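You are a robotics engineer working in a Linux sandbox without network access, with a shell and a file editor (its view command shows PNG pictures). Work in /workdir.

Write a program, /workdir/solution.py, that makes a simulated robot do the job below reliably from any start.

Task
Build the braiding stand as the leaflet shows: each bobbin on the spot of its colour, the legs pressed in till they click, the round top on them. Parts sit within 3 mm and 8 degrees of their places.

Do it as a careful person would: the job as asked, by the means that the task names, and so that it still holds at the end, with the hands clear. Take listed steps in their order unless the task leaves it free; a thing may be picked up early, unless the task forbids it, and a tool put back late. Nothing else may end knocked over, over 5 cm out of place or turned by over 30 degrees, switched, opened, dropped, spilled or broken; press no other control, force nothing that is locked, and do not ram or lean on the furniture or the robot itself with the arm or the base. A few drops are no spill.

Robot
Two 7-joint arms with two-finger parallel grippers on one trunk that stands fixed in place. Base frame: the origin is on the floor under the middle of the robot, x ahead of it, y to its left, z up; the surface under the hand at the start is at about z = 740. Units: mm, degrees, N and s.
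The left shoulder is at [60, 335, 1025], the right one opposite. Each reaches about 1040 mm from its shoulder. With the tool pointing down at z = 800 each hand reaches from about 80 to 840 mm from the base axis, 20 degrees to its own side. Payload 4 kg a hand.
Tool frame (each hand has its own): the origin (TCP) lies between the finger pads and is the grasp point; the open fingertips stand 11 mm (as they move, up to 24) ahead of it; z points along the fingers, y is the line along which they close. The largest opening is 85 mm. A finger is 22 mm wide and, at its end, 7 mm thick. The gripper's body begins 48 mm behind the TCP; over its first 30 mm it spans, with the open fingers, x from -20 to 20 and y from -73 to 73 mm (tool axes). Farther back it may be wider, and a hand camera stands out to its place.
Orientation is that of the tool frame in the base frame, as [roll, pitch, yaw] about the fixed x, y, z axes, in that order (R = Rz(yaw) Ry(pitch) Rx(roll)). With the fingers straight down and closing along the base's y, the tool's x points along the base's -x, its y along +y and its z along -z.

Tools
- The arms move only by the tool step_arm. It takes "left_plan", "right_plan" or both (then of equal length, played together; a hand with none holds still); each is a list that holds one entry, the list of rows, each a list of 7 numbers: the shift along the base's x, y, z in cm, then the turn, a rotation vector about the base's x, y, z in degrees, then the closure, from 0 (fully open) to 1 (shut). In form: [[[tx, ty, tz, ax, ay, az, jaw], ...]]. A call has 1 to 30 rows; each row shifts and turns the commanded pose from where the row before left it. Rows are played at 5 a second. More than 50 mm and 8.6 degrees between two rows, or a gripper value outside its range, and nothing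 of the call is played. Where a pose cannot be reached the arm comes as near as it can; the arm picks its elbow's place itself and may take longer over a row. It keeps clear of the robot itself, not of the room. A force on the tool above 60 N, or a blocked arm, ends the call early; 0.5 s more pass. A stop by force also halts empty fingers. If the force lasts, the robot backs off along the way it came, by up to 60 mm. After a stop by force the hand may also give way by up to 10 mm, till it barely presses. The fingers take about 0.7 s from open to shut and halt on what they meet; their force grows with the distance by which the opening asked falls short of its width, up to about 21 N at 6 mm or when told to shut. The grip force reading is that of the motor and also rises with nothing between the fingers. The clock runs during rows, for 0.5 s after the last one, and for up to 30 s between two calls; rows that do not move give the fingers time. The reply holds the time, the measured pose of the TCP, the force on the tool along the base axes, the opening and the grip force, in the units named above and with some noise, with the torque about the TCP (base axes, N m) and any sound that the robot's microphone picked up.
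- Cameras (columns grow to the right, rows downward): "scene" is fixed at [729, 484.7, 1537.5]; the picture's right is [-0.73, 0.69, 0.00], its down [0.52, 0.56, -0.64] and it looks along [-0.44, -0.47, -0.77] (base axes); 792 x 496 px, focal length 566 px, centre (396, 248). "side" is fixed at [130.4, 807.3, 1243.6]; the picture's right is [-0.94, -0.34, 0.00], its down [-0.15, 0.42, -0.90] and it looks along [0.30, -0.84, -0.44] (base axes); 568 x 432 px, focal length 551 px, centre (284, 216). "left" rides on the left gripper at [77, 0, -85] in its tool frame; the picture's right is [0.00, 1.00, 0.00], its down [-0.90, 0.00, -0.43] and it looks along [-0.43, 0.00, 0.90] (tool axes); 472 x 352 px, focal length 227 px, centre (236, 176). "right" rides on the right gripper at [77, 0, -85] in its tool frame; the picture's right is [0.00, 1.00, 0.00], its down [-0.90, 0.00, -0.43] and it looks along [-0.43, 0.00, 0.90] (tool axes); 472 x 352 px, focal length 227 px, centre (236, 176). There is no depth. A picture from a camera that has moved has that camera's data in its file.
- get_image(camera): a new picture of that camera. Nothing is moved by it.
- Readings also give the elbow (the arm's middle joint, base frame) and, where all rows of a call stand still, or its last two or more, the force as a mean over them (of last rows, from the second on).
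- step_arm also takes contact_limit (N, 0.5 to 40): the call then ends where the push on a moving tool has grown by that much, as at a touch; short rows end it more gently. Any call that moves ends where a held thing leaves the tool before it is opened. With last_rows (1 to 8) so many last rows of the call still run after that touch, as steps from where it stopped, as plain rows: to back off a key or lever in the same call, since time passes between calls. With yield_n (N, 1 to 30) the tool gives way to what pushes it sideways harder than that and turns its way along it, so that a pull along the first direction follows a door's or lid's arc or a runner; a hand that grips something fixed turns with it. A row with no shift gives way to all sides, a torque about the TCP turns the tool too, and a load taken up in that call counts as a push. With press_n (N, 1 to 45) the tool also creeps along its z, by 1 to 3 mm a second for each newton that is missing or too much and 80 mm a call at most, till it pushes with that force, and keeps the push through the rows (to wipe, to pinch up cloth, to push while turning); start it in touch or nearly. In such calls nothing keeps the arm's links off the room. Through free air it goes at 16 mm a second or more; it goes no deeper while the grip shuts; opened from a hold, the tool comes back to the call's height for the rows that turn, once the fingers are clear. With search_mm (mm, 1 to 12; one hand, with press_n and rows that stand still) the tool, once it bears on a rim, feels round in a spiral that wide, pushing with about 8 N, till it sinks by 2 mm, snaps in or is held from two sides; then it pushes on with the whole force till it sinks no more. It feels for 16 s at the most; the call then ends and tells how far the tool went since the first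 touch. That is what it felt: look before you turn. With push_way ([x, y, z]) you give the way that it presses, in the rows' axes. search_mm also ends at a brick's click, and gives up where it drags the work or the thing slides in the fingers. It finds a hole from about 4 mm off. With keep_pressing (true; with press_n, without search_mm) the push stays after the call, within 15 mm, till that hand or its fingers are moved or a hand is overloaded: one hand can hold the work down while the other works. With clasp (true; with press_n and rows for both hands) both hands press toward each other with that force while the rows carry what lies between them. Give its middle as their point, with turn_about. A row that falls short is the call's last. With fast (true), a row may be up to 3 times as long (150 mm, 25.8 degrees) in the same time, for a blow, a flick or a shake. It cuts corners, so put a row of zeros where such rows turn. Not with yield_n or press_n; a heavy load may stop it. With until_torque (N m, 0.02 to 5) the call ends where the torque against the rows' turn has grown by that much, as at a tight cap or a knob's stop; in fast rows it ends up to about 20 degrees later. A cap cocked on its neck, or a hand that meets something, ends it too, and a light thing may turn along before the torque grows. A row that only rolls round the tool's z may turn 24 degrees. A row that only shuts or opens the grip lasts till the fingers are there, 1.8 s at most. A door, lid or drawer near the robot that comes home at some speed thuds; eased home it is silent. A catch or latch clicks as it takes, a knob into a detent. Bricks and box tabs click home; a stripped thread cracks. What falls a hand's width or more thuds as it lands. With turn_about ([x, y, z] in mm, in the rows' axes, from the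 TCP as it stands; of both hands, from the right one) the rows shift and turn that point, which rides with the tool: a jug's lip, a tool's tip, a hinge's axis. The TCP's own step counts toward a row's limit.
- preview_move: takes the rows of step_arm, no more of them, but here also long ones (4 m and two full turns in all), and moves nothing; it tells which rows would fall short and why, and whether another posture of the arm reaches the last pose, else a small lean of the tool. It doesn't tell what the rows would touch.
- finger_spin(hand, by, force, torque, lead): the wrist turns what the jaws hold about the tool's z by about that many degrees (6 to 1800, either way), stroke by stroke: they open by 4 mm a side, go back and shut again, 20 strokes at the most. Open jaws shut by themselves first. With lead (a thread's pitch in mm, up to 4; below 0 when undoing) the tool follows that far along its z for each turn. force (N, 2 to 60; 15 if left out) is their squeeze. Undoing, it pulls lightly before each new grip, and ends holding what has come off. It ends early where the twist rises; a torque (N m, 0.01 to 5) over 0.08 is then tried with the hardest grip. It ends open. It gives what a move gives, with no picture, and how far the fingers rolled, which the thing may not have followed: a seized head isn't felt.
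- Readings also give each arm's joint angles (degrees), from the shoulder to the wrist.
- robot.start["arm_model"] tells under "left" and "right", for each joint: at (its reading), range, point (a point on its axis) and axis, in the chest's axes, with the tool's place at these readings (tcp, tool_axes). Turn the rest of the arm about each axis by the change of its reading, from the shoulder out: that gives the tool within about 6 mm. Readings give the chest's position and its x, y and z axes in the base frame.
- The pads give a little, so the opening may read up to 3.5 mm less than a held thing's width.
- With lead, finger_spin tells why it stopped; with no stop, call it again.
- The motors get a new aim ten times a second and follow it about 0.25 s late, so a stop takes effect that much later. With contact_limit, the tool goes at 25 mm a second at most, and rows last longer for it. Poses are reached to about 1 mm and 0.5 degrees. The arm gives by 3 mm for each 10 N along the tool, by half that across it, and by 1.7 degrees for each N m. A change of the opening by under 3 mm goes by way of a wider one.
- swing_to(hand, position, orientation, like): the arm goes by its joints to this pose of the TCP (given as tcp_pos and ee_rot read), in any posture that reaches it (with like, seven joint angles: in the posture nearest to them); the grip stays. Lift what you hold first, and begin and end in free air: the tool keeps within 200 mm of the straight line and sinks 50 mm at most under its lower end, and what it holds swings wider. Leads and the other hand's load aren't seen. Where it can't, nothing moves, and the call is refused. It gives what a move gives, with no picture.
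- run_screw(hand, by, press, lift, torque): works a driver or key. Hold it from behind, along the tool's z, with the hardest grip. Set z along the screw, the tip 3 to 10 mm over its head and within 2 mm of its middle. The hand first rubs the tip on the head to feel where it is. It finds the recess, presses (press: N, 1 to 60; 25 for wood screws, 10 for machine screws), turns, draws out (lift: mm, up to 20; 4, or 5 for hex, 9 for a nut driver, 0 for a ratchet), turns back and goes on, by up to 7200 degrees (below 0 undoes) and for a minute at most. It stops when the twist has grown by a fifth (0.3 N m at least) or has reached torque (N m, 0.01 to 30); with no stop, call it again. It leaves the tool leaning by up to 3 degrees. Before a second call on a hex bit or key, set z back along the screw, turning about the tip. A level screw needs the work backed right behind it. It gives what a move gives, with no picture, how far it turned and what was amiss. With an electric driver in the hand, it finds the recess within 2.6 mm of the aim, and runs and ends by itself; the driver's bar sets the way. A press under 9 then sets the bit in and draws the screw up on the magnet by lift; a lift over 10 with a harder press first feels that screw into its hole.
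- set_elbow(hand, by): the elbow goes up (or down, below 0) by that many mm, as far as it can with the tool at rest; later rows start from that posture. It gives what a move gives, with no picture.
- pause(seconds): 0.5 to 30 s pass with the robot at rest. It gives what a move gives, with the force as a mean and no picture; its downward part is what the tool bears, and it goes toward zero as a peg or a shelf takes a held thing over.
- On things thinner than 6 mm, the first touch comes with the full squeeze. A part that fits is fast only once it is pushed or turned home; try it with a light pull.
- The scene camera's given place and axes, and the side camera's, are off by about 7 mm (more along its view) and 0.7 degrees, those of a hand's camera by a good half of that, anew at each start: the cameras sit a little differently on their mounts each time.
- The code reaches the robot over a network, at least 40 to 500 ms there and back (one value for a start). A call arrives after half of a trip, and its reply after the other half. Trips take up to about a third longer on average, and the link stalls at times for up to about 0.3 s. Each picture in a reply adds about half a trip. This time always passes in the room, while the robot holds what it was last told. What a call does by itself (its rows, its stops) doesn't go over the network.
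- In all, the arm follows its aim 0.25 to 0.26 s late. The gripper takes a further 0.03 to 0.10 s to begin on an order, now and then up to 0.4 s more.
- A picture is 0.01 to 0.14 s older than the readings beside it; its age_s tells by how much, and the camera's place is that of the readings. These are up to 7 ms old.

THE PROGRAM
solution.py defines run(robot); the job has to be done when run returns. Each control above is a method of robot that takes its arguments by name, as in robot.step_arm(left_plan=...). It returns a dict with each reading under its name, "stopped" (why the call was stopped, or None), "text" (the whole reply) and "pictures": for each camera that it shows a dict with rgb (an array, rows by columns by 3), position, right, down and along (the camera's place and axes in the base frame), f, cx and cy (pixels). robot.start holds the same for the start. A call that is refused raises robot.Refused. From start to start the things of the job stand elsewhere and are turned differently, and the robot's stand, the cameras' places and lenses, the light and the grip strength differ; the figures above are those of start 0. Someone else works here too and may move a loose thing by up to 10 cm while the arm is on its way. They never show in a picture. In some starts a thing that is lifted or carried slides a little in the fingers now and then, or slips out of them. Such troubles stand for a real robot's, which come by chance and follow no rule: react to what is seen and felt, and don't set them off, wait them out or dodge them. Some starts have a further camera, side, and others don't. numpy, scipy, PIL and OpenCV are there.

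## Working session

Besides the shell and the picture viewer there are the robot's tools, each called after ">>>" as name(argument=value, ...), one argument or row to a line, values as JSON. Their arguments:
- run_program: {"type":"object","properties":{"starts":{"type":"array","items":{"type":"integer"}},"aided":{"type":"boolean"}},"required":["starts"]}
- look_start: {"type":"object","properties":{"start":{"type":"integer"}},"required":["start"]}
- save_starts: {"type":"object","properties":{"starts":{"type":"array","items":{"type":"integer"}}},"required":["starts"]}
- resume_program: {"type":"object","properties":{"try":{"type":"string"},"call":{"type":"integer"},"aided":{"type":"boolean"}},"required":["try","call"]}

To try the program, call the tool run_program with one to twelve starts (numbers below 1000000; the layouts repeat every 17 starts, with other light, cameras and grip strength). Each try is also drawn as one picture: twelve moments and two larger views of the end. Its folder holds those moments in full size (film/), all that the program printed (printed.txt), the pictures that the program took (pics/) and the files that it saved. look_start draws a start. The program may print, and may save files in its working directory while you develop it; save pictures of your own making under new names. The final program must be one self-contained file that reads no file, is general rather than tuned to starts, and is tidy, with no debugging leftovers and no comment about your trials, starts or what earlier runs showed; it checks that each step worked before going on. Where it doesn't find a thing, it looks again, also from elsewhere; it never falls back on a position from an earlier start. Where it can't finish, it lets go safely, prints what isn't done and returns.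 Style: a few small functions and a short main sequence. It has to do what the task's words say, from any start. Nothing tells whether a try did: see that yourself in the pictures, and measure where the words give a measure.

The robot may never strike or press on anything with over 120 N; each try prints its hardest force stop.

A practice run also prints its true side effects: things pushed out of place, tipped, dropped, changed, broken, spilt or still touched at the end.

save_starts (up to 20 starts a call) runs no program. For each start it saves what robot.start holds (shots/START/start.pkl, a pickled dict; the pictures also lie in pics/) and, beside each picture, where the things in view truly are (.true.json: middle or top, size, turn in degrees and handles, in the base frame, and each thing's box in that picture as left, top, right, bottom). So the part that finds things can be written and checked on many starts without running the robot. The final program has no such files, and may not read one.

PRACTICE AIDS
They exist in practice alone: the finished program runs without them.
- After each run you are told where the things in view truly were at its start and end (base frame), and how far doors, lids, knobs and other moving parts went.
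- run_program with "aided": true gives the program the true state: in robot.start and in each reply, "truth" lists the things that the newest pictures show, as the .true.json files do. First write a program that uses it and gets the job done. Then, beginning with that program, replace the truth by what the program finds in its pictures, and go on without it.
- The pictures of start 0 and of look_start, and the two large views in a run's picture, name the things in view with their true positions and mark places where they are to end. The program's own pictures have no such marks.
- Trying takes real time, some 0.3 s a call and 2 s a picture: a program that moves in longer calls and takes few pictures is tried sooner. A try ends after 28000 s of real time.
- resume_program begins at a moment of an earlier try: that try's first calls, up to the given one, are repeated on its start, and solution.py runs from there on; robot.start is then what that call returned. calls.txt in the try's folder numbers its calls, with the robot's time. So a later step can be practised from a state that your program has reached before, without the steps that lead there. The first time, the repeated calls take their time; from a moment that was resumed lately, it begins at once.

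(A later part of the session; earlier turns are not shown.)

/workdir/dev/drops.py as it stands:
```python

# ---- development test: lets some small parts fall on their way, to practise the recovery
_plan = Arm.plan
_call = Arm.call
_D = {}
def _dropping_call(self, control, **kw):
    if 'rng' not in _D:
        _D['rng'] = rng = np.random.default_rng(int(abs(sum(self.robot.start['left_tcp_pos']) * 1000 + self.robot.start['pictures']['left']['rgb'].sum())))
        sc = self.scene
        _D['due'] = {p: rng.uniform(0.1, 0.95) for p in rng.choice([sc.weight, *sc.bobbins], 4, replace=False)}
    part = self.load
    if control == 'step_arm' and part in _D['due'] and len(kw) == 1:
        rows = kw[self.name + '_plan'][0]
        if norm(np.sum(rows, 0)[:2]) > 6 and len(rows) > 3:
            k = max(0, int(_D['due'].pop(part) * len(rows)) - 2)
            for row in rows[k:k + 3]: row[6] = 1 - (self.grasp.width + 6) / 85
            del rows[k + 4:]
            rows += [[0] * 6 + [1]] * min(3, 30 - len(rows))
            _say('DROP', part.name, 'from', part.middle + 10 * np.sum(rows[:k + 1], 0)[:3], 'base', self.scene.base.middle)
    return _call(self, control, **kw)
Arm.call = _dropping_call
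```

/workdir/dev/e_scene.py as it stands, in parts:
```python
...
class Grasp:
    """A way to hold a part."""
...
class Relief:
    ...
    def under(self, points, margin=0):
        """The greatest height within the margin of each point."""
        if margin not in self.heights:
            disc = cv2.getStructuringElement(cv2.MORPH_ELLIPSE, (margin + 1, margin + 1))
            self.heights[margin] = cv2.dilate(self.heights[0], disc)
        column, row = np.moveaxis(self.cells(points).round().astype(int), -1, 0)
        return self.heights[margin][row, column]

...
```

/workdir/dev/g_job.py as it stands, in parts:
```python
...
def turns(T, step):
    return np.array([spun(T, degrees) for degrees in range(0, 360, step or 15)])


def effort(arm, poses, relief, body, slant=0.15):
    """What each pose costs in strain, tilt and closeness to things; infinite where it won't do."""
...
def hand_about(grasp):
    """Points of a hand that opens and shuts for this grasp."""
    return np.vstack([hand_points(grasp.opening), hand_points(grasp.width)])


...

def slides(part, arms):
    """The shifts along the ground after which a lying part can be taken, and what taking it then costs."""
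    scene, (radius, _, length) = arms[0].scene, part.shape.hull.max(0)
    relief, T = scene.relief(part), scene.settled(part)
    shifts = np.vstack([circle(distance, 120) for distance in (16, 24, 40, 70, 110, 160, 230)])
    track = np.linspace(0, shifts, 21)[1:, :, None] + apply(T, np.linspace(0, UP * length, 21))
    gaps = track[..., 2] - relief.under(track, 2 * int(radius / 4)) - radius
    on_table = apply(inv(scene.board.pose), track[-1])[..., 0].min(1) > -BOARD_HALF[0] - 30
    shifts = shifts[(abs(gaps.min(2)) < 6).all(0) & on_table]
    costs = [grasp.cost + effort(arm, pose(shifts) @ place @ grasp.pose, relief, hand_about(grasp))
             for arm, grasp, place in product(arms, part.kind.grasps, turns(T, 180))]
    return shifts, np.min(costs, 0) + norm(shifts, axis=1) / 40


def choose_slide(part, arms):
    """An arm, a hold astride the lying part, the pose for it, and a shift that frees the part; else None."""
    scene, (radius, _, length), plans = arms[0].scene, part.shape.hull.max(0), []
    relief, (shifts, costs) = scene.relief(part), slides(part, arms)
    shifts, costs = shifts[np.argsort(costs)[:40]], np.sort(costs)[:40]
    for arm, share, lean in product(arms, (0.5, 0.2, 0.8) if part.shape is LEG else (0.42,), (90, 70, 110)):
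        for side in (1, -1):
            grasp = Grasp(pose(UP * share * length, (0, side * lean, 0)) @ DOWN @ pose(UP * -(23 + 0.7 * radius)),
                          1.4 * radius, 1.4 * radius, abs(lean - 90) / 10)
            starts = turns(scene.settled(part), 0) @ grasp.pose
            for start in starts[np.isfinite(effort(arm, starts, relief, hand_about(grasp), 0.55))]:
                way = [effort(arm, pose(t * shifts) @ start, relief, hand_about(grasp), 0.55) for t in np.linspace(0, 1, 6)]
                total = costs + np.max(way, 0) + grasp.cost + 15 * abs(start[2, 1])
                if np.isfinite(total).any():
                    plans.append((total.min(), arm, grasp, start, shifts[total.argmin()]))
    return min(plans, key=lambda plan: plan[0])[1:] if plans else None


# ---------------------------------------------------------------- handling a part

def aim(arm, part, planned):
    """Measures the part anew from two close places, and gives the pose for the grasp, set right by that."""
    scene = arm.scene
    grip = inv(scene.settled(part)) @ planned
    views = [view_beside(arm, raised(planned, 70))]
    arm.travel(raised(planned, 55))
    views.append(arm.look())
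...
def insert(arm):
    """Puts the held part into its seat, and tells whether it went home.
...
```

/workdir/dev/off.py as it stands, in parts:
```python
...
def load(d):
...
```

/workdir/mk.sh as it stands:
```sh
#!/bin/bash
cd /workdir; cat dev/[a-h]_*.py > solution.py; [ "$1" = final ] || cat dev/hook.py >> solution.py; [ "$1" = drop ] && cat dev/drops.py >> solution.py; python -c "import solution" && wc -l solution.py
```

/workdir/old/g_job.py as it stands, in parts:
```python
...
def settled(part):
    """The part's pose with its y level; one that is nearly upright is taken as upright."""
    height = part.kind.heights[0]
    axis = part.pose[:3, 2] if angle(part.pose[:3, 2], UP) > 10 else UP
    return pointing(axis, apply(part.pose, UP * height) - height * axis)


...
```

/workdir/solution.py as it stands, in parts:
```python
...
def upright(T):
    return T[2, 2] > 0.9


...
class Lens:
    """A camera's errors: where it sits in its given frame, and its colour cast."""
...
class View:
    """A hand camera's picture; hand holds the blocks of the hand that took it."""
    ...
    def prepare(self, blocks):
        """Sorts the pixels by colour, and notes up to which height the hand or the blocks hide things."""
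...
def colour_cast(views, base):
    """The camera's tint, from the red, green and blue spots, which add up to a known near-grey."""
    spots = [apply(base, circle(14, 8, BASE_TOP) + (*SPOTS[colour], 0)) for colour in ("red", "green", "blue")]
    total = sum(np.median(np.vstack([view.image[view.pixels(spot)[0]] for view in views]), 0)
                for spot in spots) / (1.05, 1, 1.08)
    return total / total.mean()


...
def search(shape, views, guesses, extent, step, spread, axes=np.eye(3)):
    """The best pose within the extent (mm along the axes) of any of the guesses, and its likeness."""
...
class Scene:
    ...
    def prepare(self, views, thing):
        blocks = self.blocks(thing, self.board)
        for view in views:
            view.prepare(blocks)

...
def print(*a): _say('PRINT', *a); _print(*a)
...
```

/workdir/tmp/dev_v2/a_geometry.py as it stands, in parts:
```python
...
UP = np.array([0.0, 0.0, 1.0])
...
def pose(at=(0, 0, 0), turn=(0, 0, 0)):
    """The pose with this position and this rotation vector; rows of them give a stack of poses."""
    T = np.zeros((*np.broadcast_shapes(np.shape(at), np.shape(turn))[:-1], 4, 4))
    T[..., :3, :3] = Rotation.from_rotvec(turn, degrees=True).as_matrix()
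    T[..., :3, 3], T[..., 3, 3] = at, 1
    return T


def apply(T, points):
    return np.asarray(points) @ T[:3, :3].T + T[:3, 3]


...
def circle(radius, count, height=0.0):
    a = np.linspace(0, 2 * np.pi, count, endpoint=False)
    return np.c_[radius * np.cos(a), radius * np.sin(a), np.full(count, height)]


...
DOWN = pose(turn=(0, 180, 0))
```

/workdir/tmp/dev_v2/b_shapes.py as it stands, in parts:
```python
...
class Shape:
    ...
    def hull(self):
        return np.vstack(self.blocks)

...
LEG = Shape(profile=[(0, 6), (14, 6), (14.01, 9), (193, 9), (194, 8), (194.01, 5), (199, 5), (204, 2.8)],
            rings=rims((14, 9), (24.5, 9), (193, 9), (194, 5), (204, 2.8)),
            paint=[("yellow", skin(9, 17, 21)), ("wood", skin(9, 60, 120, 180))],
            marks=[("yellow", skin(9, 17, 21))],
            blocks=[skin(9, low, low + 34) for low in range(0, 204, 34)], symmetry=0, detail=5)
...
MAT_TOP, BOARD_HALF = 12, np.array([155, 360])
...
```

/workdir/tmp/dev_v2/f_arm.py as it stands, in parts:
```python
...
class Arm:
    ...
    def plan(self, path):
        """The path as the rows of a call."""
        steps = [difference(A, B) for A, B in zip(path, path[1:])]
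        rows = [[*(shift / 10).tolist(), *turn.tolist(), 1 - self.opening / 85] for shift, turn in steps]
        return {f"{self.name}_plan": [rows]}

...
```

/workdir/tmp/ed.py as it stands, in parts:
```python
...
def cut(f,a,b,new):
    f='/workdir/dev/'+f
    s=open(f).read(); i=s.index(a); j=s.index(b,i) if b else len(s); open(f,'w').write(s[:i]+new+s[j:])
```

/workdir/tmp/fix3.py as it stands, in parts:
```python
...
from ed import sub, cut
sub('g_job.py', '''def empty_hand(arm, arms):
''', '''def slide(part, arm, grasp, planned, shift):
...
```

```bash
cd /workdir; cat tmp/ed.py; cat dev/hook.py; python - <<'EOF'
import sys
sys.path.insert(0,'tmp')
from ed import *
cut('g_job.py','def slides(part, arms):','# ---------------------------------------------------------------- handling a part','''def slides(part, arms):
    """The best shifts along the ground after which a lying part can be taken, and what each costs."""
    scene, (radius, _, length) = arms[0].scene, part.shape.hull.max(0)
    relief, T = scene.relief(part), scene.settled(part)
    shifts = np.vstack([circle(distance, 120) for distance in (16, 24, 40, 70, 110, 160, 230)])
    track = np.linspace(0, shifts, 21)[1:, :, None] + apply(T, np.linspace(0, UP * length, 21))
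    gaps = track[..., 2] - relief.under(track, 2 * int(radius / 4)) - radius
    on_table = apply(inv(scene.board.pose), track[-1])[..., 0].min(1) > -BOARD_HALF[0] - 30
    shifts = shifts[(abs(gaps.min(2)) < 6).all(0) & on_table]
    costs = [grasp.cost + effort(arm, pose(shifts) @ place @ grasp.pose, relief, hand_about(grasp))
             for arm, grasp, place in product(arms, part.kind.grasps, turns(T, 180))]
    costs = np.min(costs, 0) + norm(shifts, axis=1) / 40
    best = np.argsort(costs)[:40]
    return shifts[best], costs[best]


def straddles(part):
    """Holds in which the fingertips rest on a lying part, one to each side of its crest."""
    radius, _, length = part.shape.hull.max(0)
    shares, depth = (0.5, 0.2, 0.8) if part.shape is LEG else (0.42,), 23 + 0.7 * radius
    return [Grasp(pose(UP * share * length, (0, side * lean, 0)) @ DOWN @ pose(UP * -depth),
                  1.4 * radius, 1.4 * radius, abs(lean - 90) / 10)
            for share, lean, side in product(shares, (90, 70, 110), (1, -1))]


def choose_slide(part, arms):
    """An arm, a hold astride the lying part, the pose for it, and a shift that frees the part; else None."""
    scene, plans = arms[0].scene, []
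    relief, (shifts, costs) = scene.relief(part), slides(part, arms)
    for arm, grasp in product(arms, straddles(part)):
        starts, body = turns(scene.settled(part), 0) @ grasp.pose, hand_about(grasp)
        for start in starts[np.isfinite(effort(arm, starts, relief, body, 0.55))]:
            way = [effort(arm, pose(t * shifts) @ start, relief, body, 0.55) for t in np.linspace(0, 1, 6)]
            total = costs + np.max(way, 0) + grasp.cost + 15 * abs(start[2, 1])
            if np.isfinite(total).any():
                plans.append((total.min(), arm, grasp, start, shifts[total.argmin()]))
    return min(plans, key=lambda plan: plan[0])[1:] if plans else None


''')
EOF
awk 'length>115 {print FILENAME": "FNR}' dev/[a-g]_*.py; grep -n "handling a part" dev/g_job.py; cut -c1-230 runs/030_start1056/trace.txt | grep -n -E "PRINT|insert|choose" | tail -32; sed -n 370,390p runs/030_start1056/calls.txt | cut -c1-200
```

```text
def sub(f,a,b,n=1):
    f='/workdir/dev/'+f
    s=open(f).read(); assert s.count(a)>=1,(f,a); assert n==0 or s.count(a)==n,(f,a,s.count(a)); open(f,'w').write(s.replace(a,b))
def cut(f,a,b,new):
    f='/workdir/dev/'+f
    s=open(f).read(); i=s.index(a); j=s.index(b,i) if b else len(s); open(f,'w').write(s[:i]+new+s[j:])


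# ---- development hook: records every call, traces the steps
import pickle as _pickle, traceback as _tb, time as _time
np.set_printoptions(suppress=True, linewidth=200, precision=1)
_S = {'truth': {}, 'n': 0, 't': 0, 'pics': 0}
_trace = []
_print = print
def _say(*a): _trace.append(' '.join(map(str, (f"[{_S['n']} {_S['t']:.0f}s p{_S['pics']}]", *a))))
def print(*a): _say('PRINT', *a); _print(*a)
class _Spy:
    def __init__(s, robot):
        s._r, s.start, s.Refused = robot, robot.start, robot.Refused
        s.log = [('start', {}, robot.start)]
    def __getattr__(s, name):
        def call(**kw):
            try: out = getattr(s._r, name)(**kw)
            except s.Refused as e:
                _say('REFUSED', name, e); raise
            s.log.append((name, kw, out)); _S['n'] += 1; _S['t'] = out.get('time_s', _S['t'])
            if name == 'swing_to': _say('SWING', kw['hand'], [o[2].get(kw['hand'] + '_joint angles') for o in s.log if kw['hand'] + '_joint angles' in o[2]][-2:], out['text'][:60].replace(chr(10), ' '))
            if name == 'get_image': _S['pics'] += 1; _S['truth'] = out.get('truth', [])
            else:
                odd = [l for l in out['text'].split('\n') if any(w in l for w in ("heard", "stopped", "short", "out of reach", "felt", "search", "sank"))]
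                if odd: _say('   >', ' | '.join(l.split('; the commanded')[0].replace('the force on the tool changed by as much as was asked', 'touch')[:170] for l in odd), {k: v for k, v in kw.items() if 'plan' not in k}, [out.get(k[:-4] + 'wrist_force') for k in kw if 'plan' in k])
            return out
        return call
def _err(thing):
    if thing.pose is None: return ''
    key = thing.name.split()[0]
    c = apply(thing.pose, thing.shape.middle)
    tt = [t for t in _S['truth'] if key in t['name']]
    tilt = angle(thing.pose[:3, 2], UP)
    if not tt: return f"at {c} tilt {tilt:.1f}"
    t = min(tt, key=lambda t: norm(c - t['centre']))
    return f"at {c} tilt {tilt:.1f}/{t['tilt']} err {c - t['centre']}"
def _inhand(arm):
    c = apply(arm.load.pose, arm.load.shape.middle)
    tt = [t for t in _S['truth'] if arm.load.name.split()[0] in t['name']]
    return f"TRUE {apply(inv(arm.pose), min(tt, key=lambda t: norm(c - t['centre']))['centre'])}" if tt else ''
def _wrap(owner, name, tell):
    f = owner[name] if isinstance(owner, dict) else getattr(owner, name)
    def g(*a, **k):
        t = _time.process_time()
        r = f(*a, **k)
        m = tell(r, *a, **k)
        if m: _say(name, m, f"({_time.process_time() - t:.0f}s)" if _time.process_time() - t > 3 else '')
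        return r
    owner.__setitem__(name, g) if isinstance(owner, dict) else setattr(owner, name, g)
_G = globals()
def _at(th, T): return _err(replace(th, pose=T))
_wrap(_G, 'steady', lambda r, a, b, *m: _S.update(pair=(_S['pair'] + ' ' if m == (0.17,) else '') + f"{a[1]:.2f}/{b[1]:.2f}{'!' if r is b else ''}"))
_wrap(Scene, 'refine', lambda r, *a: _S.update(score=r[1]))
_wrap(Scene, 'find', lambda r, s, th, v: (len(v) > 1) and f"{th.name} {r[1]:.2f} {_at(th, r[0])}")
_wrap(Scene, 'confirm', lambda r, s, th, v: f"{th.name} {r} {_S['score']:.2f} ({_S.get('pair')}) {_err(th)}")
_wrap(Scene, 'review', lambda r, s, v, p: ' '.join(t.name for t in s.things if t.lost))
_wrap(_G, 'tune', lambda r, arm, *a: f'{arm.name} {r}')
_wrap(_G, 'calibrate', lambda r, lens, v, b: f"{np.r_[difference(pose(), lens.mount)]} {[round(float(likeness(BASE, r, [x])[0]), 2) for x in v]} {_at(Thing('base', BASE), r)}")
_wrap(_G, 'check_grip', lambda r, arm, **k: f"{_S['pair']} w {arm.read('gripper_width')} grip {apply(arm.grip, arm.load.shape.middle)} {_inhand(arm)} axis {np.degrees(arm.grip[:2, 2])} {_err(arm.load)} off {apply(inv(arm.scene.place_of(arm.load)), arm.load.pose[:3, 3])}")
_wrap(_G, 'choose_grasp', lambda r, part, *a, **k: f"===== {part.name} " + (f"{r[0].name} w{r[1].width}/{r[1].opening} in part {r[1].pose[:3, 3]} {r[1].pose[:3, 2] * 10} at {r[2][:3, 3]} z {r[2][:3, 2] * 10} posture {np.array(posture(r[0].side, r[2]))}" if r else 'NONE'))
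_wrap(_G, 'insert', lambda r, arm: f"{r} short {arm.load.pose[2, 3] - arm.scene.place_of(arm.load)[2, 3]:.1f}" if arm.load else str(r))
_cases = []
_cg = check_grip
def check_grip(arm, **k):
    prior = arm.grip
    v = _cg(arm, **k)
    _cases.append(dict(n=_S['n'], first=bool(k), name=arm.load.name, side=arm.name, mount=arm.lens.mount, cast=arm.lens.cast, tool=arm.pose, width=arm.read('gripper_width'), prior=prior, grip=arm.grip, base=arm.scene.base.pose, blocks=arm.scene.blocks(arm.load, arm.scene.board, arm.scene.base)))
    return v
_run = run
def run(robot):
    spy = _Spy(robot)
    try:
        _run(spy)
    except Exception:
        print(_tb.format_exc())
    finally:
        open('trace.txt', 'w').write('\n'.join(_trace) + '\n')
        _pickle.dump(spy.log, open('log.pkl', 'wb')); _pickle.dump(_cases, open('cases.pkl', 'wb'))
_wrap(_G, 'choose_slide', lambda r, part, *a: f"===== SLIDE {part.name} {_err(part)} " + (f"{r[0].name} in part {r[1].pose[:3, 3]} at {r[2][:3, 3]} z {r[2][:3, 2] * 10} y {r[2][:3, 1] * 10} shift {r[3]}" if r else 'NONE'))
215:# ---------------------------------------------------------------- handling a part
93:[301 514s p70] insert True short -0.1 
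95:[311 530s p72] choose_grasp ===== blue bobbin left w36/50 in part [-0.  0. 26.] [  0.   0. -10.] at [408.8 310.3 778.1] z [  0.  -0. -10.] posture [ 355.4   22.6 -109. ] (5s)
103:[330 558s p77] insert True short 0.3 
105:[337 563s p79] choose_grasp ===== leg 3 left w18/32 in part [ -0.   0. 170.] [  0.   0. -10.] at [561.3 155.6 928.4] z [ -0.  -0. -10.] posture [ 573.6   65.9 -109.7] (3s)
114:[360 596s p84] insert True short 0.3 
115:[364 599s p84] choose_grasp ===== leg 2 left w18/32 in part [  2.6   0.  169.7] [-2.6  0.  -9.7] at [627.7 153.7 928.7] z [ 1.3  2.2 -9.7] posture [618.5  70.2 -90.8] 
118:[380 624s p86] PRINT Trying again: the leg 2 slipped out of the fingers.
168:[500 942s p110] choose_grasp ===== leg 2 NONE 
169:[500 942s p110] choose_grasp ===== leg 2 NONE 
170:[500 942s p110] choose_grasp ===== leg 2 NONE 
171:[500 942s p110] PRINT Trying again: no hand can bring the leg 2 to its place.
183:[531 1042s p118] choose_grasp ===== leg 2 NONE 
184:[531 1042s p118] choose_grasp ===== leg 2 NONE 
185:[531 1042s p118] choose_grasp ===== leg 2 NONE 
186:[531 1042s p118] PRINT Trying again: no hand can bring the leg 2 to its place.
197:[551 1098s p122] choose_grasp ===== leg 2 NONE 
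198:[551 1098s p122] choose_grasp ===== leg 2 NONE 
199:[551 1098s p122] choose_grasp ===== leg 2 NONE 
200:[551 1098s p122] PRINT Trying again: no hand can bring the leg 2 to its place.
204:[571 1183s p126] choose_grasp ===== leg 2 left w18/32 in part [ 13.8   0.  179.7] [-5.7  0.  -8.2] at [690.8 229.5 780.3] z [ 0.6 -7.8 -6.2] posture [628.4  70.6 -51.9] 
206:[579 1196s p128] PRINT Trying again: the leg 2 needs another grasp.
207:[581 1196s p128] choose_grasp ===== leg 2 left w18/32 in part [ 19.7   0.  188.8] [-8.2  0.  -5.7] at [701.4 222.  779.2] z [ 0.1 -5.2 -8.5] posture [641.3  64.4 -68.6] 
209:[593 1218s p130] PRINT Trying again: the fingers didn't close on the leg 2.
211:[607 1238s p134] choose_grasp ===== leg 2 NONE 
212:[607 1238s p134] choose_grasp ===== leg 2 NONE 
213:[607 1238s p134] choose_grasp ===== leg 2 NONE 
214:[607 1238s p134] PRINT Trying again: no hand can bring the leg 2 to its place.
225:[629 1300s p138] choose_grasp ===== leg 2 NONE 
226:[629 1300s p138] choose_grasp ===== leg 2 NONE 
227:[629 1300s p138] choose_grasp ===== leg 2 NONE 
228:[629 1300s p138] PRINT Giving up: no hand can bring the leg 2 to its place.
229:[631 1336s p138] PRINT Not in place: leg 2, leg 1, leg 4, round top.
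370 609.2 s step_arm
371 610.2 s step_arm
372 610.3 s get_image
373 611.9 s step_arm
374 614.3 s step_arm
375 616.1 s step_arm
376 617.2 s step_arm
377 617.6 s preview_move
378 618.8 s step_arm
379 622.7 s step_arm
380 624.0 s step_arm
381 625.8 s step_arm
382 627.0 s step_arm
383 628.1 s step_arm
384 632.5 s step_arm
385 636.0 s step_arm
386 637.1 s step_arm
387 637.2 s get_image
388 638.3 s step_arm
389 640.2 s step_arm
390 641.2 s step_arm
```

```bash
cd /workdir; cat > dev/legdone.py <<'EOF'


_Scene0 = Scene.__init__
def _init(self):
    _Scene0(self)
    leg = self.legs[0]
    leg.seat, leg.done, leg.clicked, leg.lost = pose((-42, -42, 6)), True, True, False
Scene.__init__ = _init
def share_out_holes(scene):
    rest = sorted(scene.legs[1:], key=lambda leg: upright(leg.pose))
    scene.legs[1:] = rest
    for leg, hole in zip(rest, [(42, -42), (-42, 42), (42, 42)]):
        leg.seat = pose((*hole, 6))
EOF
./mk.sh; cat dev/legdone.py >> solution.py; python -c "import solution"; cut -c1-230 runs/030_start1056/trace.txt | sed -n '105,120p;160,168p'
```

```text
1473 solution.py
[337 563s p79] choose_grasp ===== leg 3 left w18/32 in part [ -0.   0. 170.] [  0.   0. -10.] at [561.3 155.6 928.4] z [ -0.  -0. -10.] posture [ 573.6   65.9 -109.7] (3s)
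[345 576s p81] confirm leg 3 True 0.76 (0.76/0.77) at [560.9 155.1 860.1] tilt 0.1/0 err [0.9 0.1 0.1] 
[355 590s p82] check_grip 0.82/0.82 0.82/0.82 w 18.2 grip [-0.3  0.3 66.7] TRUE [-0.8 -0.7 66.8] axis [0.  0.3] at [518.2 -88.1 902.1] tilt 0.2/0 err [ 1.2 -0.1  0.1] off [-0.6 -1.5 42.1] 
[355 590s p82] confirm base True 0.82 (0.82/0.84) at [561.1 -45.1 772.9] tilt 0.1/0 err [ 1.1 -0.1 -0.1] 
[357 592s p83] check_grip 0.80/0.80 0.80/0.80 w 18.2 grip [-0.2  0.4 66.8] TRUE [-0.4 -0.4 66.7] axis [-0.   0.3] at [519.8 -88.2 879.9] tilt 0.4/0 err [ 0.8 -0.2 -0.1] off [ 1.3 -0.6 20.1] 
[357 592s p83] confirm base True 0.78 (0.78/0.86) at [561.1 -45.2 772.8] tilt 0.1/0 err [ 1.1 -0.2 -0.2] 
[359 593s p84] check_grip 0.80/0.79 0.80/0.80 w 18.2 grip [-0.1  0.5 66.9] TRUE [-0.3 -0.  66.9] axis [-0.1  0.3] at [519.5 -87.1 881. ] tilt 0.0/0 err [ 0.5 -0.1 -0. ] off [ 0.4  0.1 21.3] 
[359 593s p84] confirm base True 0.78 (0.78/0.81) at [561.1 -45.  772.7] tilt 0.1/0 err [ 1.1 -0.  -0.3] 
[360 596s p84]    > heard: snap | stopped in row 2 (left hand): touch {'contact_limit': 9} [[-1.0, 0.4, 0.3]]
[360 596s p84] insert True short 0.3 
[364 599s p84] choose_grasp ===== leg 2 left w18/32 in part [  2.6   0.  169.7] [-2.6  0.  -9.7] at [627.7 153.7 928.7] z [ 1.3  2.2 -9.7] posture [618.5  70.2 -90.8] 
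[372 610s p86] confirm leg 2 True 0.76 (0.76/0.76) at [631.1 154.8 859.2] tilt 0.3/0 err [ 1.1 -0.2 -0.8] 
[379 623s p86]    > stopped in row 17 (left hand): the held thing left the tool {} [[0.1, -0.9, 0.0]]
[380 624s p86] PRINT Trying again: the leg 2 slipped out of the fingers.
[398 654s p90] find leg 2 0.40 at [722.1 -11.1 754.6] tilt 90.1/93 err [ 1.1 -0.1  0.6] (27s)
[407 692s p92]    > right hand out of reach, approached as far as the arm can: row 7 (row 7: joint 4 at its end (1 is at the shoulder); short by 3.0 mm and 3.0 degrees) {} [[0.5, 0.2, 0.6]]
[491 930s p108]    > right hand out of reach, approached as far as the arm can: row 1 (row 1: joint 4 at its end (1 is at the shoulder); short by 7.0 mm and 3.0 degrees) {} [[-0.3, -0.5, -0.4]]
[492 931s p108]    > right hand out of reach, approached as far as the arm can: row 1 (row 1: joint 4 at its end (1 is at the shoulder); short by 14.0 mm and 6.0 degrees) {} [[-0.2, 0.7, -0.3]]
[493 932s p108]    > right hand out of reach, approached as far as the arm can: row 1 (row 1: joint 4 at its end (1 is at the shoulder); short by 11.0 mm and 6.0 degrees) {} [[-0.7, -1.0, -0.8]]
[494 933s p108]    > right hand out of reach, approached as far as the arm can: row 1 (row 1: joint 4 at its end (1 is at the shoulder); short by 12.0 mm and 5.0 degrees) {} [[0.7, -1.4, 0.4]]
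[495 934s p108]    > right hand out of reach, approached as far as the arm can: row 1 (row 1: joint 4 at its end (1 is at the shoulder); short by 9.0 mm and 5.0 degrees) {} [[0.2, 0.2, 0.3]]
[497 939s p109]    > right hand out of reach, approached as far as the arm can: row 14 (row 14: joint 4 at its end (1 is at the shoulder); short by 4.0 mm and 4.0 degrees) {} [[-0.6, -0.1, 0.3]]
[499 942s p109]    > right hand out of reach, approached as far as the arm can: row 1 (row 1: joint 4 at its end (1 is at the shoulder); short by 9.0 mm and 2.0 degrees) {} [[0.2, 0.2, -0.4]]
[500 942s p110] find leg 2 0.42 at [722.5 -10.4 753.8] tilt 92.9/93 err [ 1.5  0.6 -0.2] (143s)
[500 942s p110] choose_grasp ===== leg 2 NONE 
```

>>> resume_program(
  try="030_start1056",
  call=382,
  aided=true,
)

```text
start 1056: the program ran to its end; ended at 762 s after 81 calls; force stops 0; side effects: none; picture: runs/033_start1056/film.png
truly, at the start (base frame, mm): round braiding top middle [605.0, -290.0, 773.0], turned -90.0 degrees; red silk bobbin middle [390.0, -187.0, 771.0], turned 6.0 degrees; blue silk bobbin middle [408.0, 309.0, 771.0], turned 180.0 degrees; yellow silk bobbin middle [526.0, 298.0, 771.0], turned 64.0 degrees; green silk bobbin middle [452.0, -289.0, 771.0], turned 165.0 degrees; brass counterweight middle [351.0, -22.0, 754.0], turned -90.0 degrees; stand leg middle [560.0, 215.0, 860.0], turned -90.0 degrees; stand leg middle [560.0, 155.0, 860.0], turned -90.0 degrees; stand leg middle [630.0, 215.0, 860.0], turned -90.0 degrees; stand leg middle [630.0, 155.0, 860.0], turned -90.0 degrees; braiding stand base middle [560.0, -45.0, 773.0], turned -90.0 degrees; braiding stand board middle [540.0, -45.0, 756.0], turned -90.0 degrees
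truly, at the end (base frame, mm): round braiding top middle [605.0, -290.0, 773.0], turned -90.0 degrees; red silk bobbin middle [491.0, -46.0, 791.0], turned 23.0 degrees; blue silk bobbin middle [561.0, -115.0, 791.0], turned 136.0 degrees; yellow silk bobbin middle [630.0, -46.0, 791.0], turned 34.0 degrees; green silk bobbin middle [560.0, 25.0, 791.0], turned -165.0 degrees; brass counterweight middle [560.0, -44.0, 788.0], turned 141.0 degrees; stand leg middle [560.0, 215.0, 860.0], turned -90.0 degrees; stand leg middle [519.0, -87.0, 860.0], turned -120.0 degrees; stand leg middle [630.0, 215.0, 860.0], turned -90.0 degrees; stand leg middle [721.0, -11.0, 754.0], turned 10.0 degrees
Giving up: the board is nowhere to be seen.
Not in place: counterweight, red bobbin, green bobbin, yellow bobbin, blue bobbin, leg 2, leg 3, leg 4, round top.
```

```bash
cd /workdir; cut -c1-260 runs/033_start1056/trace.txt; ls runs/033_start1056/pics | head -40; head -12 runs/030_start1056/trace.txt | cut -c1-200
```

```text
[26 668s p8] calibrate [-1.  -0.6 -5.5  0.3 -0.   0.1] [0.5, 0.5, 0.5, 0.47] at [560.9 -43.7 773.3] tilt 0.1/0 err [-0.1  1.3  0.3] 
[26 668s p8] tune right True 
[52 708s p16] calibrate [-1.   0.3 -1.3  0.1 -0.  -0. ] [0.58, 0.45, 0.53, 0.5] at [562.  -44.8 771.8] tilt 0.1/0 err [ 1.   0.2 -1.2] 
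[52 708s p16] tune left True 
[52 708s p16] find board 0.06 at [545.5 -49.  750.7] tilt 0.1/0 err [ 5.5 -4.  -5.3] 
[65 730s p20] find board 0.05 at [527.2 -43.9 755.6] tilt 0.1/0 err [-12.8   1.1  -0.4] (4s)
[79 754s p24] find board 0.04 at [560.7 -46.4 755.2] tilt 0.1/0 err [20.7 -1.4 -0.8] (3s)
[79 754s p24] PRINT Giving up: the board is nowhere to be seen.
[81 762s p24] PRINT Not in place: counterweight, red bobbin, green bobbin, yellow bobbin, blue bobbin, leg 2, leg 3, leg 4, round top.
430_right.json
430_right.png
433_right.json
433_right.png
436_right.json
436_right.png
439_right.json
439_right.png
442_right.json
442_right.png
445_right.json
445_right.png
448_right.json
448_right.png
452_right.json
452_right.png
457_left.json
457_left.png
460_left.json
460_left.png
463_left.json
463_left.png
466_left.json
466_left.png
469_left.json
469_left.png
472_left.json
472_left.png
476_left.json
476_left.png
479_left.json
479_left.png
484_right.json
484_right.png
487_right.json
487_right.png
489_right.json
489_right.png
492_right.json
492_right.png
[28 44s p8] calibrate [-1.5 -0.5 -5.   0.3  0.  -0. ] [0.92, 0.88, 0.91, 0.88] at [560.3 -43.6 773. ] tilt 0.1/0 err [0.3 1.4 0. ] 
[28 44s p8] tune right True 
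[54 86s p16] calibrate [-1.5  0.5 -1.8  0.1  0.1 -0. ] [0.87, 0.9, 0.9, 0.89] at [561.4 -44.8 772.5] tilt 0.1/0 err [ 1.4  0.2 -0.5] 
[54 86s p16] tune left True 
[54 86s p16] find board 0.61 at [537.9 -44.4 755.4] tilt 0.2/0 err [-2.1  0.6 -0.6] (3s)
[54 86s p16] find leaflet 0.67 at [ 773.8 -173.4  873.2] tilt 0.0/0 err [-86.2 -31.4   0.2] 
[54 86s p16] find round top 0.83 at [ 605.1 -289.1  774. ] tilt 0.2/0 err [0.1 0.9 1. ] (5s)
[54 86s p16] find leg 1 0.69 at [561.  215.5 860.6] tilt 0.4/0 err [1.  0.5 0.6] (5s)
[54 86s p16] find leg 2 0.67 at [629.3 155.7 861.1] tilt 0.4/0 err [-0.7  0.7  1.1] (7s)
[54 86s p16] find leg 3 0.67 at [560.9 155.8 860.4] tilt 0.4/0 err [0.9 0.8 0.4] (6s)
[54 86s p16] find leg 4 0.68 at [629.6 215.3 860.9] tilt 0.3/0 err [-0.4  0.3  0.9] (6s)
[54 86s p16] find red bobbin 0.70 at [ 390.3 -186.3  771.6] tilt 2.3/0 err [0.3 0.7 0.6] (11s)
```

View /workdir/runs/033_start1056/film.png

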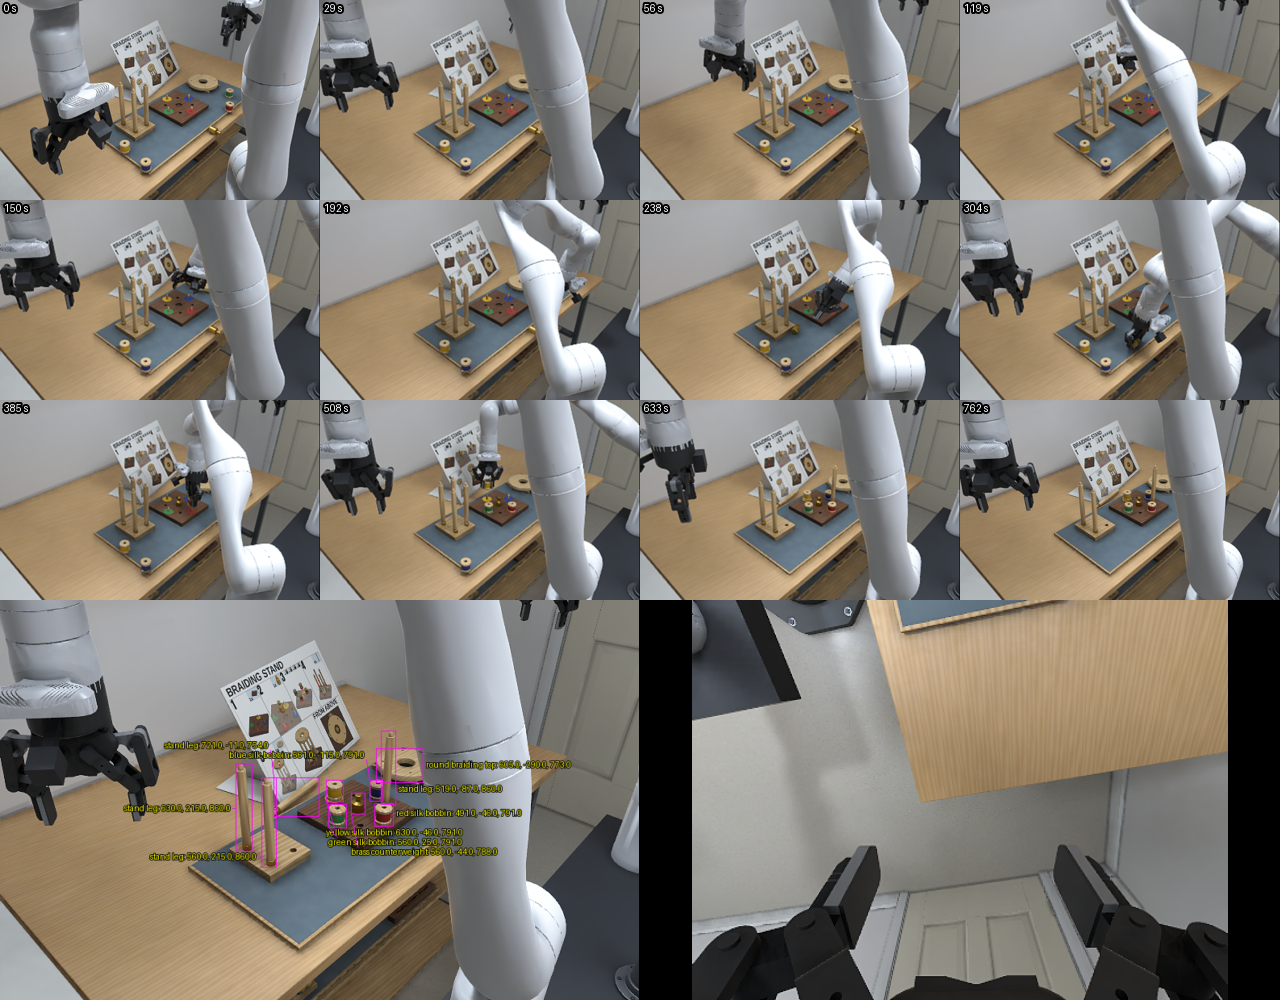

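```bash
cd /workdir; cat > tmp/cast_check.py <<'EOF'
import pickle, sys, numpy as np
sys.path.insert(0,'/workdir')
import solution as S
cases=pickle.load(open('runs/030_start1056/cases.pkl','rb'))
casts={c['side']:c['cast'] for c in cases}
print('casts in the full run', {k: v.round(3).tolist() for k,v in casts.items()})
log=pickle.load(open('runs/033_start1056/log.pkl','rb'))
pics=[(kw['camera'],o['pictures'][kw['camera']]) for n,kw,o in log if n=='get_image'][:16]
base=S.pose((560.9,-44.5,752)); board=S.pose((540,-45,740))
for side in ('right','left'):
    lens=S.Lens(); views=[S.View(p,lens,[]) for s,p in pics if s==side]
    here=S.colour_cast(views[-4:],base)
    for name,cast in (('resumed',here),('full run',casts[side])):
        lens.cast=cast
        for v in views: v.prepare([])
        print(side,name,cast.round(3).tolist(),'board likeness %.2f'%S.search(S.BOARD,views,[board],(0,0,0),3,S.FLAT)[1])
EOF
python tmp/cast_check.py
```

```text
casts in the full run {'left': [0.996, 0.991, 1.014], 'right': [1.019, 0.997, 0.984]}
right resumed [1.189, 1.049, 0.763] board likeness 0.07
right full run [1.019, 0.997, 0.984] board likeness 0.60
left resumed [1.146, 1.063, 0.791] board likeness 0.09
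left full run [0.996, 0.991, 1.014] board likeness 0.58
```

```bash
cd /workdir; cat >> dev/legdone.py <<'EOF'
def colour_cast(views, base):
    return np.array([1.005, 0.995, 1.0])
EOF
./mk.sh; cat dev/legdone.py >> solution.py; python -c "import solution"
```

```text
1473 solution.py
```

>>> resume_program(
  try="030_start1056",
  call=382,
  aided=true,
)

```text
start 1056: the program ran to its end; ended at 1873 s after 490 calls; force stops 0; side effects: none; picture: runs/034_start1056/film.png
truly, at the start (base frame, mm): round braiding top middle [605.0, -290.0, 773.0], turned -90.0 degrees; red silk bobbin middle [390.0, -187.0, 771.0], turned 6.0 degrees; blue silk bobbin middle [408.0, 309.0, 771.0], turned 180.0 degrees; yellow silk bobbin middle [526.0, 298.0, 771.0], turned 64.0 degrees; green silk bobbin middle [452.0, -289.0, 771.0], turned 165.0 degrees; brass counterweight middle [351.0, -22.0, 754.0], turned -90.0 degrees; stand leg middle [560.0, 215.0, 860.0], turned -90.0 degrees; stand leg middle [560.0, 155.0, 860.0], turned -90.0 degrees; stand leg middle [630.0, 215.0, 860.0], turned -90.0 degrees; stand leg middle [630.0, 155.0, 860.0], turned -90.0 degrees; braiding stand base middle [560.0, -45.0, 773.0], turned -90.0 degrees; braiding stand board middle [540.0, -45.0, 756.0], turned -90.0 degrees
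truly, at the end (base frame, mm): round braiding top middle [605.0, -290.0, 773.0], turned -90.0 degrees; red silk bobbin middle [491.0, -46.0, 791.0], turned 23.0 degrees; blue silk bobbin middle [561.0, -115.0, 791.0], turned 136.0 degrees; yellow silk bobbin middle [630.0, -46.0, 791.0], turned 34.0 degrees; green silk bobbin middle [560.0, 25.0, 791.0], turned -165.0 degrees; brass counterweight middle [560.0, -44.0, 788.0], turned 141.0 degrees; stand leg middle [560.0, 215.0, 860.0], turned -90.0 degrees; stand leg middle [519.0, -87.0, 860.0], turned -120.0 degrees; stand leg middle [630.0, 215.0, 860.0], turned -90.0 degrees; stand leg middle [725.0, -17.0, 749.0], turned 13.0 degrees
Trying again: the leg 4 had to be moved first.
Trying again: the leg 4 had to be moved first.
Trying again: the leg 4 isn't where it was.
Trying again: the leg 4 isn't where it was.
Trying again: no hand can bring the leg 4 to its place.
Trying again: the leg 4 had to be moved first.
Trying again: the leg 4 isn't where it was.
Trying again: the leg 4 isn't where it was.
Trying again: no hand can bring the leg 4 to its place.
Trying again: no hand can bring the leg 4 to its place.
Giving up: the leg 4 isn't where it was.
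Not in place: leg 4, leg 2, leg 3, round top.
```

```bash
cd /workdir; cut -c1-250 runs/034_start1056/trace.txt | grep -v "out of reach" | sed -n '8,90p'
```

```text
[52 709s p16] find leg 2 0.66 at [561.5 215.6 860. ] tilt 0.4/0 err [1.5 0.6 0. ] (6s)
[52 709s p16] find leg 3 0.66 at [629.4 215.7 860.7] tilt 0.5/0 err [-0.6  0.7  0.7] (6s)
[52 709s p16] find leg 4 0.40 at [722.5 -11.5 753.5] tilt 91.7/93 err [ 1.5 -0.5 -0.5] (105s)
[74 772s p20] find leg 4 0.42 at [721.3 -10.9 752.1] tilt 92.5/93 err [ 0.3  0.1 -1.9] (142s)
[86 818s p24] find leg 4 0.42 at [722.2 -10.6 753.9] tilt 91.5/93 err [ 1.2  0.4 -0.1] (164s)
[106 876s p28] find leg 4 0.44 at [722.  -10.4 753.6] tilt 92.3/93 err [ 1.   0.6 -0.4] (181s)
[110 916s p28] SWING right [[9.5, 29.0, 70.7, 73.0, -27.5, 95.8, 135.6], [-31.5, 19.3, -1.4, 71.2, 0.5, 89.7, 110.3]] time_s: 916.4 left_tcp_pos: [451.3, 559.7, 1109.6] left_ee_r
[122 931s p32] find leg 4 0.43 at [722.4 -10.7 754. ] tilt 91.4/93 err [ 1.4  0.3 -0. ] (220s)
[144 993s p36] find leg 4 0.44 at [722.4 -10.6 753.9] tilt 91.5/93 err [ 1.4  0.4 -0.1] (208s)
[144 993s p36] find red bobbin 0.76 at [491.9 -45.7 792.1] tilt 5.4/0 err [0.9 0.3 1.1] (3s)
[144 993s p36] find green bobbin 0.72 at [560.4  25.9 793.1] tilt 1.3/0 err [0.4 0.9 2.1] (3s)
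[144 993s p36] find yellow bobbin 0.70 at [631.4 -45.3 792.2] tilt 3.5/0 err [1.4 0.7 1.2] (3s)
[144 993s p36] find blue bobbin 0.71 at [ 561.6 -115.3  791.9] tilt 2.6/0 err [ 0.6 -0.3  0.9] 
[144 993s p36] find counterweight 0.67 at [561.1 -44.6 787.7] tilt 3.9/0 err [ 1.1 -0.6 -0.3] 
[159 1048s p40] calibrate [-2.7  0.3 -1.1  0.1  0.2 -0.2] [0.83, 0.78, 0.83, 0.72, 0.86, 0.84, 0.86, 0.84] at [561.8 -45.  771.7] tilt 0.2/0 err [ 0.8 -0.  -1.3] 
[159 1048s p40] tune left True 
[177 1078s p44] calibrate [-4.1 -0.2 -5.3  0.3  0.4  0.2] [0.82, 0.85, 0.81, 0.82, 0.81, 0.86, 0.89, 0.82] at [560.5 -43.6 773.1] tilt 0.3/0 err [-0.5  1.4  0.1] 
[177 1078s p44] tune right True 
[177 1078s p44] choose_grasp ===== leg 4 NONE 
[177 1078s p44] choose_grasp ===== leg 4 NONE 
[177 1078s p44] choose_grasp ===== leg 4 NONE 
[177 1078s p44] choose_slide ===== SLIDE leg 4 at [722.4 -10.6 753.9] tilt 91.5/93 err [ 1.4  0.4 -0.1] right in part [-29.3   0.  163.2] at [729.9 -71.8 776.5] z [ 2.5  0.6 -9.7] y [9.4 2.3 2.6] shift [  12.  -229.7    0. ] 
[184 1094s p46] confirm leg 4 True 0.80 (0.69/0.80!) at [724.1 -10.8 749.2] tilt 91.4/93 err [ 3.1  0.2 -4.8] 
[186 1098s p46]    > stopped in row 1 (right hand): touch {'contact_limit': 3} [[0.1, -0.9, -0.5]]
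[189 1110s p46] PRINT Trying again: the leg 4 had to be moved first.
[209 1136s p50] find leg 4 0.44 at [703.6 151.3 751.2] tilt 89.8/0 err [  73.6  -63.7 -108.8] (27s)
[224 1187s p54] find leg 4 0.54 at [723.9 -12.2 750.2] tilt 90.1/90 err [1.9 0.8 0.2] (59s)
[224 1187s p54] choose_grasp ===== leg 4 NONE 
[224 1187s p54] choose_grasp ===== leg 4 NONE 
[224 1187s p54] choose_grasp ===== leg 4 NONE 
[224 1187s p54] choose_slide ===== SLIDE leg 4 at [723.9 -12.2 750.2] tilt 90.1/90 err [1.9 0.8 0.2] right in part [-29.3   0.  163.2] at [730.4 -73.6 776.5] z [ 2.5  0.6 -9.7] y [9.4 2.2 2.6] shift [  -0. -160.    0.] 
[233 1232s p56] confirm leg 4 True 0.83 (0.83/0.83) at [724.9 -14.9 748.7] tilt 92.7/90 err [ 2.9 -1.9 -1.3] 
[235 1235s p56]    > stopped in row 1 (right hand): touch {'contact_limit': 3} [[-1.3, 0.2, 0.3]]
[238 1245s p56] PRINT Trying again: the leg 4 had to be moved first.
[260 1273s p60] find leg 4 0.57 at [ 594.3 -361.8  755.4] tilt 89.2/0 err [  75.3 -274.8 -104.6] (30s)
[262 1273s p60] choose_grasp ===== leg 4 right w18/32 in part [-10.9   0.  175.6] [ 5.7  0.  -8.2] at [ 587.9 -435.1  767.1] z [ 0.7  8.2 -5.7] posture [ 622.3   83.1 -142.1] (3s)
[269 1314s p62] confirm leg 4 False 0.05 (0.03/0.05) at [ 594.3 -361.8  755.4] tilt 89.2/0 err [  75.3 -274.8 -104.6] 
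[269 1314s p62] PRINT Trying again: the leg 4 isn't where it was.
[281 1332s p66] find leg 4 0.52 at [670.5   8.9 774.1] tilt 104.2/90 err [-52.5  21.9  24.1] (25s)
[281 1332s p66] choose_grasp ===== leg 4 NONE 
[281 1332s p66] choose_grasp ===== leg 4 NONE 
[281 1332s p66] choose_grasp ===== leg 4 NONE 
[281 1332s p66] choose_slide ===== SLIDE leg 4 at [670.5   8.9 774.1] tilt 104.2/90 err [-52.5  21.9  24.1] right in part [27.5  0.  92. ] at [669.5   6.1 803.2] z [ 0.4  1.  -9.9] y [ 9.4 -3.4  0. ] shift [  36.  -227.2    0. ] 
[288 1369s p68] confirm leg 4 False 0.22 (0.11/0.22!) at [670.5   8.9 774.1] tilt 104.2/90 err [-52.5  21.9  24.1] 
[288 1369s p68] PRINT Trying again: the leg 4 isn't where it was.
[292 1381s p68] SWING right [[7.2, 26.3, 63.6, 73.1, -23.6, 94.2, 65.2], [-31.8, 19.3, -1.5, 71.2, 0.4, 89.5, 43.0]] time_s: 1381.1 left_tcp_pos: [451.1, 559.5, 1109.7] left_ee_
[304 1400s p72] find leg 4 0.69 at [871.  140.4 745.1] tilt 87.5/90 err [148.  153.4  -4.9] (29s)
[304 1400s p72] choose_grasp ===== leg 4 NONE 
[304 1400s p72] choose_grasp ===== leg 4 NONE 
[304 1400s p72] choose_grasp ===== leg 4 NONE 
[304 1400s p72] choose_slide ===== SLIDE leg 4 at [871.  140.4 745.1] tilt 87.5/90 err [148.  153.4  -4.9] NONE 
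[304 1400s p72] PRINT Trying again: no hand can bring the leg 4 to its place.
[348 1485s p76] find leg 4 0.56 at [724.4 -14.  749.2] tilt 90.1/90 err [ 1.4 -1.  -0.8] (12s)
[348 1485s p76] choose_grasp ===== leg 4 NONE 
[348 1485s p76] choose_grasp ===== leg 4 NONE 
[348 1485s p76] choose_grasp ===== leg 4 NONE 
[348 1485s p76] choose_slide ===== SLIDE leg 4 at [724.4 -14.  749.2] tilt 90.1/90 err [ 1.4 -1.  -0.8] right in part [-29.3   0.  163.2] at [730.9 -75.3 776.5] z [ 2.5  0.6 -9.7] y [9.4 2.2 2.6] shift [  -0. -160.    0.] 
[352 1515s p76] SWING left [[6.1, 25.9, 61.1, 72.7, -22.6, 93.7, -62.9], [-28.9, 19.0, 2.4, 71.6, -0.5, 89.3, -82.5]] time_s: 1514.8 left_tcp_pos: [449.6, 559.8, 1109.7] left_ee_
[359 1524s p78] confirm leg 4 True 0.81 (0.73/0.81!) at [724.7 -14.9 749.2] tilt 93.3/90 err [ 1.7 -1.9 -0.8] 
[361 1528s p78]    > stopped in row 1 (right hand): touch {'contact_limit': 3} [[0.2, -0.2, -0.2]]
[364 1538s p78] PRINT Trying again: the leg 4 had to be moved first.
[385 1562s p82] find leg 4 0.56 at [ 581.5 -355.8  758. ] tilt 90.8/0 err [  62.5 -268.8 -102. ] (35s)
[387 1562s p82] choose_grasp ===== leg 4 right w18/32 in part [ 13.4   0.  173.4] [-7.1  0.  -7.1] at [ 574.6 -426.9  770.7] z [ 0.7  7.  -7.1] posture [583.8  71.9  39.2] 
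[395 1609s p84] confirm leg 4 False 0.12 (0.08/0.12!) at [ 581.5 -355.8  758. ] tilt 90.8/0 err [  62.5 -268.8 -102. ] 
[395 1609s p84] PRINT Trying again: the leg 4 isn't where it was.
[407 1628s p88] find leg 4 0.50 at [553.4   1.3 783.2] tilt 87.0/0 err [ 34.4  88.3 -76.8] (30s)
[407 1628s p88] choose_grasp ===== leg 4 NONE 
[409 1628s p88] choose_grasp ===== leg 4 right w18/32 in part [ 19.   0. 175.] [-10.   0.  -0.] at [552.9  73.2 805.9] z [ -0.    0.5 -10. ] posture [636.4  61.1 -53.1] 
[416 1670s p90] confirm leg 4 False 0.22 (0.03/0.22!) at [553.4   1.3 783.2] tilt 87.0/0 err [ 34.4  88.3 -76.8] 
[416 1670s p90] PRINT Trying again: the leg 4 isn't where it was.
[430 1696s p94] find leg 4 0.47 at [728.2 -17.7 749.8] tilt 89.9/90 err [ 3.2 -0.7  0.8] (27s)
[430 1696s p94] choose_grasp ===== leg 4 NONE 
[430 1696s p94] choose_grasp ===== leg 4 NONE 
[430 1696s p94] choose_grasp ===== leg 4 NONE 
[430 1696s p94] choose_slide ===== SLIDE leg 4 at [728.2 -17.7 749.8] tilt 89.9/90 err [ 3.2 -0.7  0.8] NONE 
[430 1696s p94] PRINT Trying again: no hand can bring the leg 4 to its place.
[455 1762s p98] find leg 4 0.49 at [726.  -16.8 750.4] tilt 90.2/90 err [1.  0.2 1.4] (27s)
[455 1762s p98] choose_grasp ===== leg 4 NONE 
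[455 1762s p98] choose_grasp ===== leg 4 NONE 
[455 1762s p98] choose_grasp ===== leg 4 NONE 
[455 1762s p98] choose_slide ===== SLIDE leg 4 at [726.  -16.8 750.4] tilt 90.2/90 err [1.  0.2 1.4] NONE 
[455 1762s p98] PRINT Trying again: no hand can bring the leg 4 to its place.
[476 1819s p102] find leg 4 0.54 at [ 566.9 -358.4  754.4] tilt 91.1/0 err [  47.9 -271.4 -105.6] (26s)
```

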